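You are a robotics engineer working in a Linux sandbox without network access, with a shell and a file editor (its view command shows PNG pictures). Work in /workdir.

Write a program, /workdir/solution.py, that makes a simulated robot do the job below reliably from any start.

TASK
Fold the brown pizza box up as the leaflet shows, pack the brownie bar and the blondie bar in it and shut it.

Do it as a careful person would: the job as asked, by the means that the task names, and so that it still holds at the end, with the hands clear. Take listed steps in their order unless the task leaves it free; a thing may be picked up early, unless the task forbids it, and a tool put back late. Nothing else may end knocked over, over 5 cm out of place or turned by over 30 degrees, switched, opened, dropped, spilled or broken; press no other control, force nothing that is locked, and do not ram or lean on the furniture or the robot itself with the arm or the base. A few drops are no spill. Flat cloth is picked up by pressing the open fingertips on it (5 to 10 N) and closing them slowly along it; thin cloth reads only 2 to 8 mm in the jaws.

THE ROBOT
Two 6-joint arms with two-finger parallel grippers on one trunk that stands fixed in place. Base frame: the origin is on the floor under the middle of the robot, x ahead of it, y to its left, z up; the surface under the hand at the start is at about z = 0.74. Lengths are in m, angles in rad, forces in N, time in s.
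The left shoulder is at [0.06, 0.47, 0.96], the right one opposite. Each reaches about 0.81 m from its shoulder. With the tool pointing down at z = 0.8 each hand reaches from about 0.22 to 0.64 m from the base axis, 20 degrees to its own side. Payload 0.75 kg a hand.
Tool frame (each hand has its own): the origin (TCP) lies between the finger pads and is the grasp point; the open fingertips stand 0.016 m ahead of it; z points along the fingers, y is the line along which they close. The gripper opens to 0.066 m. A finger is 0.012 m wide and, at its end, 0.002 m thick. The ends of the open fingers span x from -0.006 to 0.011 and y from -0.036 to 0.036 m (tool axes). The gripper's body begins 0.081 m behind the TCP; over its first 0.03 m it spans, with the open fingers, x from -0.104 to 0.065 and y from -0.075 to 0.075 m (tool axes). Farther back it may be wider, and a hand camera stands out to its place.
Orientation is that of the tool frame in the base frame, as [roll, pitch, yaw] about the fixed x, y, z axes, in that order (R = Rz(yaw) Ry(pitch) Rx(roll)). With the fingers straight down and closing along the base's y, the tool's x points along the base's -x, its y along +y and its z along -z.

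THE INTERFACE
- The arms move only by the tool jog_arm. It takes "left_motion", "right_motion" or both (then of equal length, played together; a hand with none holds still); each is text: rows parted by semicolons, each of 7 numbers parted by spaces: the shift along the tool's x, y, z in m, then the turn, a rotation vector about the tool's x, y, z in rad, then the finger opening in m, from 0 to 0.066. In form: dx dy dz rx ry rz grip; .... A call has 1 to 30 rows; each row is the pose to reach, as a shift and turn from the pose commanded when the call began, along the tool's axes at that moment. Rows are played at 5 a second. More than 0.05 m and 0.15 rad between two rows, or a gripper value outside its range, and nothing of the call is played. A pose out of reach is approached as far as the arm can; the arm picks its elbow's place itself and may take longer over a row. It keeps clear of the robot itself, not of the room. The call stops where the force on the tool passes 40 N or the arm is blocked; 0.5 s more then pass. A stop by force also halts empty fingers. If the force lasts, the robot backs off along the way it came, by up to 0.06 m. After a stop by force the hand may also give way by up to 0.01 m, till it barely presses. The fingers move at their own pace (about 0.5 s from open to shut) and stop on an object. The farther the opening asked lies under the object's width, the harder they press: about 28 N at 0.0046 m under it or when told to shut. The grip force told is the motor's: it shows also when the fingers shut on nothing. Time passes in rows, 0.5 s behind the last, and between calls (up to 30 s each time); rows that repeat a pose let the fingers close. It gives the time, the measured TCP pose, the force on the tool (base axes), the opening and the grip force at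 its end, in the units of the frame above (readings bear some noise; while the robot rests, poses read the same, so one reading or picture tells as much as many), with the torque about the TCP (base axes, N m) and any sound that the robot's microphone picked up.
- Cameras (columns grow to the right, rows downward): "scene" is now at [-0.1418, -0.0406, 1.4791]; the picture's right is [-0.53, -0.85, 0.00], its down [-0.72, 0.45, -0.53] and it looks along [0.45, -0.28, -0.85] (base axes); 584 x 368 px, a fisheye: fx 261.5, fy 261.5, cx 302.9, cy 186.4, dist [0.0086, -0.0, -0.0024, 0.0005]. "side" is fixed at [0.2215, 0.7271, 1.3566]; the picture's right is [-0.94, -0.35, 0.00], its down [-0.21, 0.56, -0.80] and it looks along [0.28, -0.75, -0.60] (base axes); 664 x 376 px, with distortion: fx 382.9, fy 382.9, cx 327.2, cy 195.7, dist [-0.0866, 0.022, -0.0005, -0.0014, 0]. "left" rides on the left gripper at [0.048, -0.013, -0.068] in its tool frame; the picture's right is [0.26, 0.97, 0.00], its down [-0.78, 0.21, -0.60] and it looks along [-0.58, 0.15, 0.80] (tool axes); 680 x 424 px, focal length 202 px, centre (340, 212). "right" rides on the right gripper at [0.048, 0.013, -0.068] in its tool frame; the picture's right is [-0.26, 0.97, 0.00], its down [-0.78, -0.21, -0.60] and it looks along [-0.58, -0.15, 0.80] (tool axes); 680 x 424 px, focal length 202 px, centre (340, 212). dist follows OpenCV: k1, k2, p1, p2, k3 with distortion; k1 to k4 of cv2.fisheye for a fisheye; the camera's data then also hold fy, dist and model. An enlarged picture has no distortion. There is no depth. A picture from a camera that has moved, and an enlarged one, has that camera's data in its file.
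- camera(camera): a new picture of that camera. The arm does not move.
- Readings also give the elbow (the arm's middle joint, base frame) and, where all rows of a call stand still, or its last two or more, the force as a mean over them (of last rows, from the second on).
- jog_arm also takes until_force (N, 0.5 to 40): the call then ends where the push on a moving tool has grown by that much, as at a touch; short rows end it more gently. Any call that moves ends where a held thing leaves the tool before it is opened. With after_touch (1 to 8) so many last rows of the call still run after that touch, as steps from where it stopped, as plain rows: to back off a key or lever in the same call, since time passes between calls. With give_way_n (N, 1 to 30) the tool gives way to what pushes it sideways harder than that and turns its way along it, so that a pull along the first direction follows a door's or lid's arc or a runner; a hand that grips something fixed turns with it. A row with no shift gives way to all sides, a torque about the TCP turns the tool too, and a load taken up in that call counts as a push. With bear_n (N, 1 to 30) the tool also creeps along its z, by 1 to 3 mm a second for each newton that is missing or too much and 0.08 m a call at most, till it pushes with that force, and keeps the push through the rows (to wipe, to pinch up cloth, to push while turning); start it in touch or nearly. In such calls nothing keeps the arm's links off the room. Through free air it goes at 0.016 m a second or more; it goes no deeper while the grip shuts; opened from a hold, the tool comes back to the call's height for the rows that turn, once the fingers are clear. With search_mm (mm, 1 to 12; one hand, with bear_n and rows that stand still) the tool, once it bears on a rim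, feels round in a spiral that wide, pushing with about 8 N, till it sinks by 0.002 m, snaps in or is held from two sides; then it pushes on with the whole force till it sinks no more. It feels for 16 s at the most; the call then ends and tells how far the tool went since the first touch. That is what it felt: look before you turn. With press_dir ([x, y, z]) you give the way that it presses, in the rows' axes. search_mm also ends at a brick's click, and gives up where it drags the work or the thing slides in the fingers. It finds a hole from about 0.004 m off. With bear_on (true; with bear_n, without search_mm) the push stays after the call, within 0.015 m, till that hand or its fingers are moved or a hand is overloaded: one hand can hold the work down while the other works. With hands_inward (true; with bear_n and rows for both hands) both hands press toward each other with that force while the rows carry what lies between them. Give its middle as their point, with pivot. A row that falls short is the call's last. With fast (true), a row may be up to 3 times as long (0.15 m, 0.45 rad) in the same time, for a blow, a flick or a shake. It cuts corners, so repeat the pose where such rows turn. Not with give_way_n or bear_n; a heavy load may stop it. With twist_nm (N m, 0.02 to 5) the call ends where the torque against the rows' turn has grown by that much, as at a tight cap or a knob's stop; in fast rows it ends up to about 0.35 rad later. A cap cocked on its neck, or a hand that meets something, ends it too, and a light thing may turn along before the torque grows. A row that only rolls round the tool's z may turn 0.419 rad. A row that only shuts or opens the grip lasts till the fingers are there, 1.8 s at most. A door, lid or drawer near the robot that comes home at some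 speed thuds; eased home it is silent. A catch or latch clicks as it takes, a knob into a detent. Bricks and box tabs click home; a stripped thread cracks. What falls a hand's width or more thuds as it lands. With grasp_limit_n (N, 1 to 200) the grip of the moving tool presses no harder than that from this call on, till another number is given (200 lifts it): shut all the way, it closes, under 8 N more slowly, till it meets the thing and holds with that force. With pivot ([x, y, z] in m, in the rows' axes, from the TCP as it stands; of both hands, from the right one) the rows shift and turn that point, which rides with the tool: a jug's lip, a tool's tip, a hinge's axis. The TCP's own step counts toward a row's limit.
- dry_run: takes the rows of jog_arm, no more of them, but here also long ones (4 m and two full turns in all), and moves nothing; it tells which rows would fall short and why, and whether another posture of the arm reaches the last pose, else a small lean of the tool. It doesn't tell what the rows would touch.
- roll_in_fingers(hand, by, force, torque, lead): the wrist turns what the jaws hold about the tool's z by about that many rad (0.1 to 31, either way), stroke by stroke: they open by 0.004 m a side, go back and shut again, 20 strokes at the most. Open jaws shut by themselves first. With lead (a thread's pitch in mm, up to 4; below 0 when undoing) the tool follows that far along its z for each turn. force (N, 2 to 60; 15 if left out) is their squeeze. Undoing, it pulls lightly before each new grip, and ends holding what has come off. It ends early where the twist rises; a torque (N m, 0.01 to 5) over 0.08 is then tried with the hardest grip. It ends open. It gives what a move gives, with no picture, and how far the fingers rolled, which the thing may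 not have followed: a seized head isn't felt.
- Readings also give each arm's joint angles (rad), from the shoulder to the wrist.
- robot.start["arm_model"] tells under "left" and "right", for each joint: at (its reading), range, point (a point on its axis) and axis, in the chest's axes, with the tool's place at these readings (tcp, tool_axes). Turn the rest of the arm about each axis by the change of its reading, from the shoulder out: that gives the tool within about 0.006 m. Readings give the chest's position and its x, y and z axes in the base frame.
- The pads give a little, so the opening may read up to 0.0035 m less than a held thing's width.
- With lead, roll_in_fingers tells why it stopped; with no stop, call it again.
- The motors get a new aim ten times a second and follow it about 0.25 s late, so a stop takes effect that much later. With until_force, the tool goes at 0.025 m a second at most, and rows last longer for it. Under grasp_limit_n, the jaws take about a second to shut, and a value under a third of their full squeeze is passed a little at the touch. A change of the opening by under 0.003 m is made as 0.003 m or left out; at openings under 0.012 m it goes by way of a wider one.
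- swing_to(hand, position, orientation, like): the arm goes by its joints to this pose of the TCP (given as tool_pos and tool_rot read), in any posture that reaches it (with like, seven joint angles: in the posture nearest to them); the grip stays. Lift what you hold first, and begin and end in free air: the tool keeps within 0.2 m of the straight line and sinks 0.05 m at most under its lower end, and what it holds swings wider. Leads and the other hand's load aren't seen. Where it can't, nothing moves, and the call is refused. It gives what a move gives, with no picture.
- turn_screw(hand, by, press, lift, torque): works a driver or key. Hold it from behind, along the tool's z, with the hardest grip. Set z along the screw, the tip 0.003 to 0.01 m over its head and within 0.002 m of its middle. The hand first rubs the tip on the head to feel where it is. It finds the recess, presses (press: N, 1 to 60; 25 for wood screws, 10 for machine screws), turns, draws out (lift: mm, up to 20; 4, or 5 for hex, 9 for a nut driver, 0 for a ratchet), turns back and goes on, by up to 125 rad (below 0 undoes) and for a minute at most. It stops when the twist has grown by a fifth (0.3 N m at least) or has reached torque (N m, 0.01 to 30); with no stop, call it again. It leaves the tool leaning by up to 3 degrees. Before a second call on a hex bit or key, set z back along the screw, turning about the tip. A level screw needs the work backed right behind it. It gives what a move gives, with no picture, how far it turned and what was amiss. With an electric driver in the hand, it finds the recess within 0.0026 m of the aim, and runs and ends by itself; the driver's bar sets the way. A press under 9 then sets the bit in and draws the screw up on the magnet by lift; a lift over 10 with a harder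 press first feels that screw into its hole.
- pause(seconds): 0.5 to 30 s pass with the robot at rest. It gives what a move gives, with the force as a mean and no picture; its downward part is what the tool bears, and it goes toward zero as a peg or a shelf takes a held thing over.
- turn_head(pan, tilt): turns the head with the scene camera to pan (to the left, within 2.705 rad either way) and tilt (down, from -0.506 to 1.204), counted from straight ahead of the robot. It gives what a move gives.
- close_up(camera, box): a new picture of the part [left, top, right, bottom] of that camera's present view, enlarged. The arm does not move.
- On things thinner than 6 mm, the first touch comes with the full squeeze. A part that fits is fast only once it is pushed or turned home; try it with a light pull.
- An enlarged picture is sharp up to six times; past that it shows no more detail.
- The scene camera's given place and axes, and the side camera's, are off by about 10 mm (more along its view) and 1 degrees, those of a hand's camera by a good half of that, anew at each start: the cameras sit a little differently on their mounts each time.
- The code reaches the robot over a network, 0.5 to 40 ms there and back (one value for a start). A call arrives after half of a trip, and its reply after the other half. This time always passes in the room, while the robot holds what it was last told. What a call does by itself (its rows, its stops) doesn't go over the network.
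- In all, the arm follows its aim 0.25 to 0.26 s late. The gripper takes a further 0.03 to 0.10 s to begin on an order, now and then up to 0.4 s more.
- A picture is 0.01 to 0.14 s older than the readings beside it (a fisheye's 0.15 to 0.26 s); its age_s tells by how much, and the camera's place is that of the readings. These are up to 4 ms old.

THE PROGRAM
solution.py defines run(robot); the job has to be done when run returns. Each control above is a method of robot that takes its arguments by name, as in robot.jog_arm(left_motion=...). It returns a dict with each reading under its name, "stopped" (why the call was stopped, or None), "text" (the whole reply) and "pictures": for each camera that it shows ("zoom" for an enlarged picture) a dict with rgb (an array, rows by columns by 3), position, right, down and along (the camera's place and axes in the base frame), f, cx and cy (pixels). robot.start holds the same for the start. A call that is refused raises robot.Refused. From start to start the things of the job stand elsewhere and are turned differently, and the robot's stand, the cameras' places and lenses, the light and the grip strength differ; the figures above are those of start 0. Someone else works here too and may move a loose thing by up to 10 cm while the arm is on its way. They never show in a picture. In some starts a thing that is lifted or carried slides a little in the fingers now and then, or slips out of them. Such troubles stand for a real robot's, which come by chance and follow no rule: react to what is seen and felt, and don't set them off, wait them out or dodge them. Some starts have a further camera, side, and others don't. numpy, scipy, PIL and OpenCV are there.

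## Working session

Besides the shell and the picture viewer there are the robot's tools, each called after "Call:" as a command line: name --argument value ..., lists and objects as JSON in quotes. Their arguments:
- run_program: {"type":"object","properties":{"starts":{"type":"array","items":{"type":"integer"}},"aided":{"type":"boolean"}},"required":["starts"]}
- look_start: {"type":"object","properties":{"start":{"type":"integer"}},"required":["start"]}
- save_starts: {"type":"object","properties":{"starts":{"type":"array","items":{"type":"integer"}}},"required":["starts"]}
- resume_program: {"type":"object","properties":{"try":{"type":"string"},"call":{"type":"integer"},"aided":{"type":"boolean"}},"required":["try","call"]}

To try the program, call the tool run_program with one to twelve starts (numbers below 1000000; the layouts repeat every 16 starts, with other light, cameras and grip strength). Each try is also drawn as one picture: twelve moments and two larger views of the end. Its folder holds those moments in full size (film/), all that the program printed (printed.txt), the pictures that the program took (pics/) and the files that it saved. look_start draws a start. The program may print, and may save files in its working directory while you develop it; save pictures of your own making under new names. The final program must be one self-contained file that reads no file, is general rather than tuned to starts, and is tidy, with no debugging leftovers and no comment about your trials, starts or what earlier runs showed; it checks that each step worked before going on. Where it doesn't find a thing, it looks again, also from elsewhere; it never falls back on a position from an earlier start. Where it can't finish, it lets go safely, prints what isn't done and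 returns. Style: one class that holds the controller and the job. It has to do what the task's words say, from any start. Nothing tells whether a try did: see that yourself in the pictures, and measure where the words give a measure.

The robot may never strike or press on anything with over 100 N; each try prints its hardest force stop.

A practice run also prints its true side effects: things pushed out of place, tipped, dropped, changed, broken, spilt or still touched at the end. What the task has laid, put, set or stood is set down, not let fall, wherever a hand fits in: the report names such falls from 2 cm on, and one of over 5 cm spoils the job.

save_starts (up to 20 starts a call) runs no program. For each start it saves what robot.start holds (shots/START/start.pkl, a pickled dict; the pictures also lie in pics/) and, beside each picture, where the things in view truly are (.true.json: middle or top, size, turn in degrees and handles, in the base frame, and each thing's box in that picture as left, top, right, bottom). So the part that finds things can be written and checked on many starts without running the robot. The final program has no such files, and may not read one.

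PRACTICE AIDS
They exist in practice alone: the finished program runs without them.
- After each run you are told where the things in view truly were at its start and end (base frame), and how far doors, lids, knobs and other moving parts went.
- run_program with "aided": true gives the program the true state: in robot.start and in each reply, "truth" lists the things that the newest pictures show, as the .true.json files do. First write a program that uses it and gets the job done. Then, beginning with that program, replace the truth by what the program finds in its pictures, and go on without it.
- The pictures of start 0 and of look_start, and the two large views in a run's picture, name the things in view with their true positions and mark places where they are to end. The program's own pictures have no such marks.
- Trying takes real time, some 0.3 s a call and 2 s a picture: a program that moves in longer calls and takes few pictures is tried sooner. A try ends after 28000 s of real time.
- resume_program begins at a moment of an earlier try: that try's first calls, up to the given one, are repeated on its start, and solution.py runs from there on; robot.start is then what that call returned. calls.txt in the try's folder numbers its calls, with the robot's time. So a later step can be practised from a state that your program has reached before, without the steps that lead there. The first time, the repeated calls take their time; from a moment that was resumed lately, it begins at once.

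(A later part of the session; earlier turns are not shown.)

```bash
cd /workdir; for r in runs/06[5-9]_start* runs/07*_start*; do echo -n "${r#runs/}: "; grep -E "^(front up|roll|pinch|back )" $r/log.txt | sed -e 's/BOX.*//' -e 's/err//' -e 's/  */ /g' | grep -v "^back" | grep -v "^front up" | head -4 | cut -c1-95 | tr '\n' '|' | sed -e 's/front=/f/g' -e 's/top=/t/g' -e 's/inner=/i/g' -e 's/[FN]S=[0-9]* //g'; echo; done
```

```text
065_start56: roll 42 [-0.3 8.9 10.3] f83 t12 i78 FFE=88 NFE=88 |roll 33 [-0.3 10.4 10.7] f83 t11 i99 FFE=89 NFE=89|pinch 5.1 [ 54.3 -90.7 25.9] f90 t52 i127 NS=90|pinched [ -3.6 339. 30.2] back=0 lid=6 |
065_start57: roll 41 [ 0.8 10.9 9.7] f87 t12 i77 FFE=93 NFE=93 |roll 33 [-1.4 11.9 7.1] f86 t9 i105 FFE=89 NFE=89|pinch 5.1 [ 57.9 -92.2 26.3] f90 t53 i126 |pinched [ -2.5 335.4 32.3] back=0 lid=6 flap=42|
065_start58: roll 42 [-1. 7.1 9.2] f83 t14 i76 FFE=88 NFE=89 |roll 32 [-1.9 9.7 7.5] f86 t12 i99 FFE=89 NFE=89|pinch 5.0 [ 55. -93.8 24.9] f90 t54 i126 |pinched [ -1.8 337.6 34.9] back=0 lid=7 flap=41 |
065_start59: roll 41 [-0.2 10. 10. ] f83 t12 i80 FFE=88 NFE=88 |roll 32 [-0.9 11.1 10.3] f86 t10 i98 FFE=89 NFE=89|pinch 4.8 [ 56. -92.1 30.3] f90 t53 i127 NS=88|pinched [ -1.6 336.2 37.5] t87 back=0 lid=8 flap=40 |
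065_start60: roll 41 [-0.8 7.8 11. ] f83 t14 i77 NFE=89|roll 33 [-2.2 10.7 8.9] f86 t11 i102 FFE=89 NFE=89|pinch 5.0 [ 53.2 -91.7 24.4] f90 t54 i126 |pinched [ -0.4 337. 28.4] back=0 lid=5 |
065_start61: roll 42 [ 0.5 7.6 11.1] f85 t14 i71 FFE=94 NFE=94 |roll 33 [-0.9 10. 9.6] f84 t12 i98 FFE=89 NFE=89|pinch 5.1 [ 54.2 -92. 22.8] f90 t53 i126 NS=89|pinched [ -1.7 336. 30.9] back=0 lid=6 flap=43 |
065_start62: roll 41 [ 1.4 8.7 10.3] f84 t12 i79 FFE=88 NFE=88 |roll 32 [0.4 9.7 9.8] f85 t10 i101 FFE=89 NFE=89|pinch 4.8 [ 57.1 -93.4 27.8] f90 t53 i126 |pinched [ -2.8 336.5 31.6] back=0 lid=6 flap=43 |
065_start63: roll 41 [ 2.3 9.9 13.6] f86 t14 i71 FFE=95 NFE=95 |roll 32 [ 0.4 11.7 7.3] f87 t10 i105 FFE=89 NFE=89|pinch 4.9 [ 59.3 -91.8 26.4] f90 t53 i126 |pinched [ -0.9 336.8 34.4] back=0 lid=7 flap=42 |
066_start64: roll 42 [ 0.1 9.6 12. ] f85 t13 i73 FFE=93 NFE=93 |roll 32 [-1.4 11.7 12.6] f86 t10 i95 FFE=89 NFE=89|pinch 4.9 [ 55.1 -91.8 26.6] f90 t53 i126 NS=88|pinched [ -1.5 339. 34.3] back=0 lid=7 flap=42 |
066_start65: roll 41 [-0.9 13.9 14.1] f92 t16 i65 FFE=107 NFE=107 |roll 33 [-2.5 11. 5.1] f88 t12 i111 FFE=89 NFE=89|pinch 4.9 [ 55.6 -91.9 27.4] f90 t54 i126 |pinched [ -3.7 336.5 31.2] t87 back=0 lid=5 flap=42|
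066_start66: roll 41 [-0.4 11.3 14.3] f88 t12 i71 FFE=99 NFE=99 |roll 32 [-1.6 11.8 9.3] f87 t9 i107 FFE=89 NFE=89|pinch 5.2 [ 54.7 -92.1 26.2] f90 t54 i126 NS=88|pinched [ -2.5 336. 30.8] back=0 lid=6 flap=42|
066_start67: roll 42 [1.2 7.9 8.7] f84 t13 i78 FFE=88 NFE=88 |roll 33 [-1.5 11. 10.9] f84 t9 i96 FFE=89 NFE=89|pinch 5.3 [ 55.5 -92.1 24.7] f90 t54 i126 NS=88|pinched [ -0.7 335.7 32.5] t88 back=0 lid=6 flap=41|
066_start69: roll 41 [ 1. 10.3 12.8] f86 t21 i62 FFE=98 NFE=98|roll 32 [-0.3 9.8 10.9] f84 t18 i92 FFE=89 NFE=89|pinch 5.0 [ 56.8 -90.6 24.9] f90 t54 i126 |pinched [ 1.6 336.9 40.2] t88 back=0 lid=8 flap=39 |
066_start72: roll 41 [ 1.1 6.1 10.4] f83 t12 i78 NS=81|roll 32 [-0.8 9.8 10.9] f83 t10 i99 FFE=89 NFE=89|pinch 4.9 [ 53.3 -91.8 24.6] f90 t53 i126 NS=90|pinched [ -1.3 338.6 32.5] back=0 lid=6|
066_start73: roll 42 [ 0. 9. 11.9] f83 t17 i72 FFE=91 NFE=88 |roll 33 [-1.6 9.9 9.8] f85 t14 i95 FFE=89 NFE=89|pinch 5.0 [ 55.6 -93. 27.6] f90 t54 i126 |pinched [ -3.3 336. 28.2] back=0 lid=5 |
066_start75: roll 42 [-0.5 8.2 10.2] f84 t12 i78 FFE=88 NFE=88 |roll 32 [-1.7 10.2 11.6] f83 t10 i98 FFE=89 NFE=89|pinch 5.0 [ 53. -91.5 25.8] f90 t53 i126 NS=89|pinched [ -4.6 337.8 32.2] back=0 lid=6 |
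066_start76: roll 41 [ 1.2 9.5 13.3] f87 t16 i66 FFE=99 NFE=98 |roll 32 [-0.7 10.4 7.9] f85 t14 i102 FFE=89 NFE=89|pinch 5.0 [ 55.1 -91.8 23.2] f90 t54 i126 NS=88|pinched [ -3.7 336.9 32.7] back=1 lid=5 |
066_start77: roll 42 [1.7 7.6 9.3] f83 t14 i77 |roll 33 [-0.8 10.9 8.5] f84 t12 i100 FFE=89 NFE=89|pinch 5.1 [ 54.9 -91.4 23.4] f90 t54 i126 NS=89|pinched [ -1.9 337.4 34.4] back=0 lid=7 flap=43 |
066_start78: roll 42 [-2.2 9. 9.2] f84 t12 i80 FFE=88 NFE=88 |roll 33 [-1.9 10.7 11.7] f85 t10 i97 FFE=89 NFE=89|pinch 4.9 [ 55. -92.8 28.8] f90 t53 i126 |pinched [ -0.1 336.7 34.5] back=0 lid=7 flap=40|
066_start79: roll 42 [-0. 8.9 12.8] f86 t12 i74 FFE=93 NFE=93 |roll 33 [-1.7 11.5 8.6] f86 t10 i105 FFE=89 NFE=89|pinch 5.0 [ 55. -91.9 24.3] f90 t54 i126 NS=88|pinched [ -3. 337.7 26.8] back=0 lid=4 flap=43|
067_start78: 
068_start78: 
069_start49: roll 41 [-1.8 12.6 14.1] f95 t19 i57 FFE=119 NFE=119 |roll 34 [-0.7 18. 20.8] f93 t16 i72 FFE=107 NFE=107|roll 33 [-3.7 10.2 9.3] f90 t15 i101 FFE=90 NFE=90|pinch 17.4 [ 56.4 -85.9 38.9] t29 i117 |
069_start65: roll 42 [-0.1 9.5 14.2] f87 t12 i73 FFE=96 NFE=97|roll 32 [-3.5 8.5 4.2] f89 t10 i118 FFE=90 NFE=90 |pinch 4.9 [ 56.1 -91.6 33.4] t53 i127 |pinched [ -2.3 337.1 47.9] back=0 lid=11 flap=23 |
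069_start66: roll 41 [-1.4 12.2 14. ] f91 t15 i67 FFE=110 NFE=110|roll 32 [-2.9 10.4 7.3] f87 t11 i109 FFE=89 NFE=89|pinch 5.2 [ 54.3 -92.9 24.1] f90 t54 i126 |pinched [ -2.4 336.5 28.5] back=0 lid=4 |
069_start78: roll 41 [ 0.6 7.7 11.1] f83 t12 i77 FFE=88 NFE=88 |roll 32 [-0.1 10.5 13. ] f85 t10 i94 FFE=90 NFE=89|pinch 4.9 [ 55.5 -92.6 27.6] f90 t53 i126 NS=88|pinched [ -2.6 336.2 32.7] back=0 lid=7 flap=42|
069_start80: roll 41 [ 0.9 10.2 10.9] f86 t12 i76 FFE=91 NFE=91 |roll 33 [-1.5 12.9 6.9] f87 t9 i105 FFE=89 NFE=89|pinch 5.1 [ 55.4 -91.7 22.8] f90 t54 i126 NS=88|pinched [ 0.9 335.9 46.5] t87 back=0 lid=11 flap=30 |
069_start81: roll 41 [ 2.2 11.3 14.3] f91 t16 i64 FFE=106 NFE=106 |roll 32 [ 0.3 10.5 8.5] f86 t12 i105 FFE=89 NFE=89|pinch 4.9 [ 56.8 -93.2 21.5] f90 t54 i126 NS=88|pinched [ -1.9 336.9 30.5] back=0 lid=5 |
069_start82: roll 42 [-1.9 12.6 14.3] f89 t15 i67 FFE=105 NFE=105 |roll 32 [-2.5 11.7 9.3] f87 t10 i104 FFE=89 NFE=89|pinch 5.0 [ 54.7 -91.7 27.1] f90 t54 i126 |pinched [ -1.6 336.8 32.4] back=0 lid=6 |
069_start83: roll 41 [ 0.6 11. 10.6] f85 t12 i74 back=0 FFE=96 NFE=90 |roll 33 [-0.7 10.8 8.1] f86 t10 i100 FFE=89 NFE=89|pinch 5.0 [ 56.1 -92.4 22.6] f90 t54 i126 NS=88|pinched [ -0. 336.5 32.8] back=0 lid=7 flap=41 |
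069_start84: roll 41 [-0.4 8.8 12. ] f84 t12 i78 |roll 33 [-2.7 11.3 8.8] f87 t10 i105 FFE=89 NFE=89|pinch 5.2 [ 55.1 -91.7 24.8] f90 t54 i126 NS=88|pinched [ -1.2 335.5 35.2] back=0 lid=7 flap=40 |
069_start85: roll 42 [-0.4 9.1 12.2] f85 t12 i75 FFE=91 NFE=91 |roll 34 [-2. 12.4 11.5] f86 t9 i98 FFE=89 NFE=89|pinch 5.1 [ 55.1 -91.4 27.5] f90 t54 i126 NS=88|pinched [ 1. 337.1 35.3] back=0 lid=7 flap=41 |
069_start86: roll 41 [-0.5 12.5 15.2] f91 t19 i60 FFE=107 NFE=107 |roll 33 [-2.1 8.7 6.2] f87 t15 i108 FFE=89 NFE=89|pinch 5.1 [ 54.3 -93.6 22.8] f90 t54 i126 NS=88|pinched [ -1.8 337.3 35.8] back=0 lid=7 flap=34 |
069_start87: roll 41 [ 0.5 9.9 13.6] f87 t20 i63 FFE=99 NFE=99 |roll 32 [-1.2 10.5 6.9] f87 t16 i102 FFE=89 NFE=89|pinch 5.0 [ 55.2 -92.8 24.3] f90 t54 i126 NS=88|pinched [ -2.1 337.6 30.5] back=0 lid=6 flap=43|
070_start2: 
071_start82: roll 41 [-2.2 10.6 13.5] f90 t17 i64 FFE=103 NFE=102 |roll 32 [-5.4 7.7 1.4] f89 t14 i119 FFE=90 NFE=90|pinch 5.0 [ 52.5 -92.2 24.2] t54 i126|pinched [ -0.3 335. 31.4] back=0 lid=6|
071_start88: roll 42 [0.5 8. 9.9] f83 t12 i80 FFE=88 NFE=88 |roll 32 [ 0.2 10.5 10.1] f84 t10 i101 FFE=89 NFE=89|pinch 5.0 [ 54.6 -91.1 25.6] f90 t53 i126 NS=89|pinched [ 0.1 336.2 31.6] back=0 lid=6 flap=42 |
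071_start89: roll 42 [-1.7 10.4 11.6] f84 t16 i73 FFE=90 NFE=90 |roll 33 [-4.4 11.2 7.8] f86 t12 i100 FFE=89 NFE=89|pinch 5.7 [ 57.2 -92.9 29.3] f90 t52 i127 |pinched [ -2.7 335.6 31. ] back=0 lid=6|
071_start90: roll 41 [-1.4 7.4 10.3] f83 t31 i55 FFE=94 NFE=94|roll 32 [-1.2 9.4 12.8] f82 t26 i77 FFE=88 NFE=88|roll 43 [ 1.8 1. 12.2] f61 t19 i71 NFE=82|roll 32 [ 1. 9.6 17.4] f69 t22 i84 FFE=102 NFE=105|
071_start91: roll 41 [ 1.9 8.4 11.1] f85 t12 i76 FFE=91 NFE=91 |roll 32 [ 0. 11.7 10.1] f85 t10 i101 FFE=89 NFE=89|pinch 5.0 [ 56.9 -91.3 24.6] f90 t53 i126 NS=88|pinched [ -0.5 336.9 34.9] flap=41 |
071_start92: roll 42 [-0.4 11.5 11.4] f85 t12 i76 FFE=90 NFE=92 |roll 33 [-0.7 11.3 9.4] f86 t10 i99 FFE=89 NFE=89|pinch 5.2 [ 57. -92.2 21.6] f90 t54 i126 NS=88|pinched [ -2.8 336.4 27.8] back=0 lid=4 |
071_start93: roll 42 [ 2.2 7.5 11.8] t14 i74 FFE=90 NFE=90 |roll 32 [-0.4 11.3 13.1] f84 t11 i93 FFE=89 NFE=89|pinch 5.3 [ 55.8 -91.6 26.8] f90 t54 i125 NS=88|pinched [ -2.4 336.1 30.4] back=0 lid=6 flap=43 |
071_start94: roll 42 [-0.1 9.2 11.9] f81 t14 i76 FFE=88 NFE=88 |roll 33 [-1. 10.2 9.3] f86 t12 i98 FFE=89 NFE=89|pinch 5.1 [ 56.5 -93.5 23.3] f90 t53 i126 NS=88|pinched [ -1. 337.4 31.5] t86 back=0 lid=6 flap=42|
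071_start95: roll 41 [ 0.8 9.4 14.3] f88 t17 i65 FFE=100 NFE=100|roll 32 [-0.8 10.5 10.7] f86 t14 i98 FFE=89 NFE=89|pinch 4.9 [ 54.8 -92. 24.7] f90 t54 i126 |pinched [ 0.8 337.2 32.4] back=0 lid=6 |
071_start96: roll 42 [-2.5 9.5 10. ] f84 t13 i78 |roll 32 [-3.8 11. 7.3] f86 t11 i105 FFE=89 NFE=89|pinch 4.9 [ 54.3 -92. 25.3] f90 t54 i126 NS=88|pinched [ -1.3 337.1 34.5] t87 back=0 lid=7 flap=42 |
071_start97: roll 41 [ 0.3 8.4 13.9] f87 t12 i74 FFE=94 NFE=95 |roll 32 [-0.9 11. 10.8] f87 t9 i104 FFE=89 NFE=89|pinch 5.0 [ 56.3 -92.7 28.1] f90 t54 i126 NS=88|pinched [ -1.5 336.6 27.1] t88 back=0 lid=4 flap=44 |
071_start99: roll 41 [0.1 8.7 9. ] f82 t12 i79 FFE=88 NFE=88 |roll 32 [-0.6 10.9 9.7] f85 t10 i96 FFE=89 NFE=89|pinch 5.0 [ 57.1 -92.5 26.3] f90 t54 i126 NS=88|pinched [ -0.7 336.3 29.3] back=0 lid=6|grep: runs/067_start78/log.txt: No such file or directory
grep: runs/068_start78/log.txt: No such file or directory
grep: runs/070_start2/log.txt: No such file or directory
```

```bash
cd /workdir; cat rl.py
```

```text
from dev import *
def P(s,st,k=1.0,dv=0):
    c=np.array([-115,45.]); up=c+(np.array(st[:2])-c)*k
    return s.astride(np.array([55.0,up[0]+dv,up[1]]),np.array([55.0,st[2]+dv,st[3]]))
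def rep(s,tag):
    arm=s.right; s.play()
    p,ax=s.pose(arm,TIP); y=ax[:,1]*np.sign(ax[1,1]+ax[2,1]); g=s.opening(arm)
    up,lo=p+y*g/2,p-y*g/2; A=s.true_angles()
    c,_=s.on_panel('top',(55,-151.3),A); d=(up-c)[1:]
    print(tag,'z %.1f'%p[2],'up',up[1:].round(),'lo',lo[1:].round(),'r %.0f'%(np.hypot(*d)),'fti %.0f %.0f %.0f sum %.0f'%(A['front'],A['top'],A['inner'],A['front']+A['top']+A['inner']),'FS %.0f FFE %.0f'%(A['far side'],A['far front ear']))
def fwd(s,tag,k=1.0,dv=0,n=11):
    for st in ROLL[1:n]: s.line(s.right,**P(s,st,k,dv),step=8,rows=3)
    s.line(s.right,rows=6); rep(s,tag)
def back(s,k=1.0,dv=0):
    for st in ROLL[8::-1]: s.line(s.right,**P(s,st,k,dv),step=12)
    rep(s,'   back')
def wig(s,tag,sts,dv=0):
    for st in sts: s.line(s.right,**P(s,st,1,dv),step=8,rows=3)
    s.line(s.right,rows=6); rep(s,tag)
```

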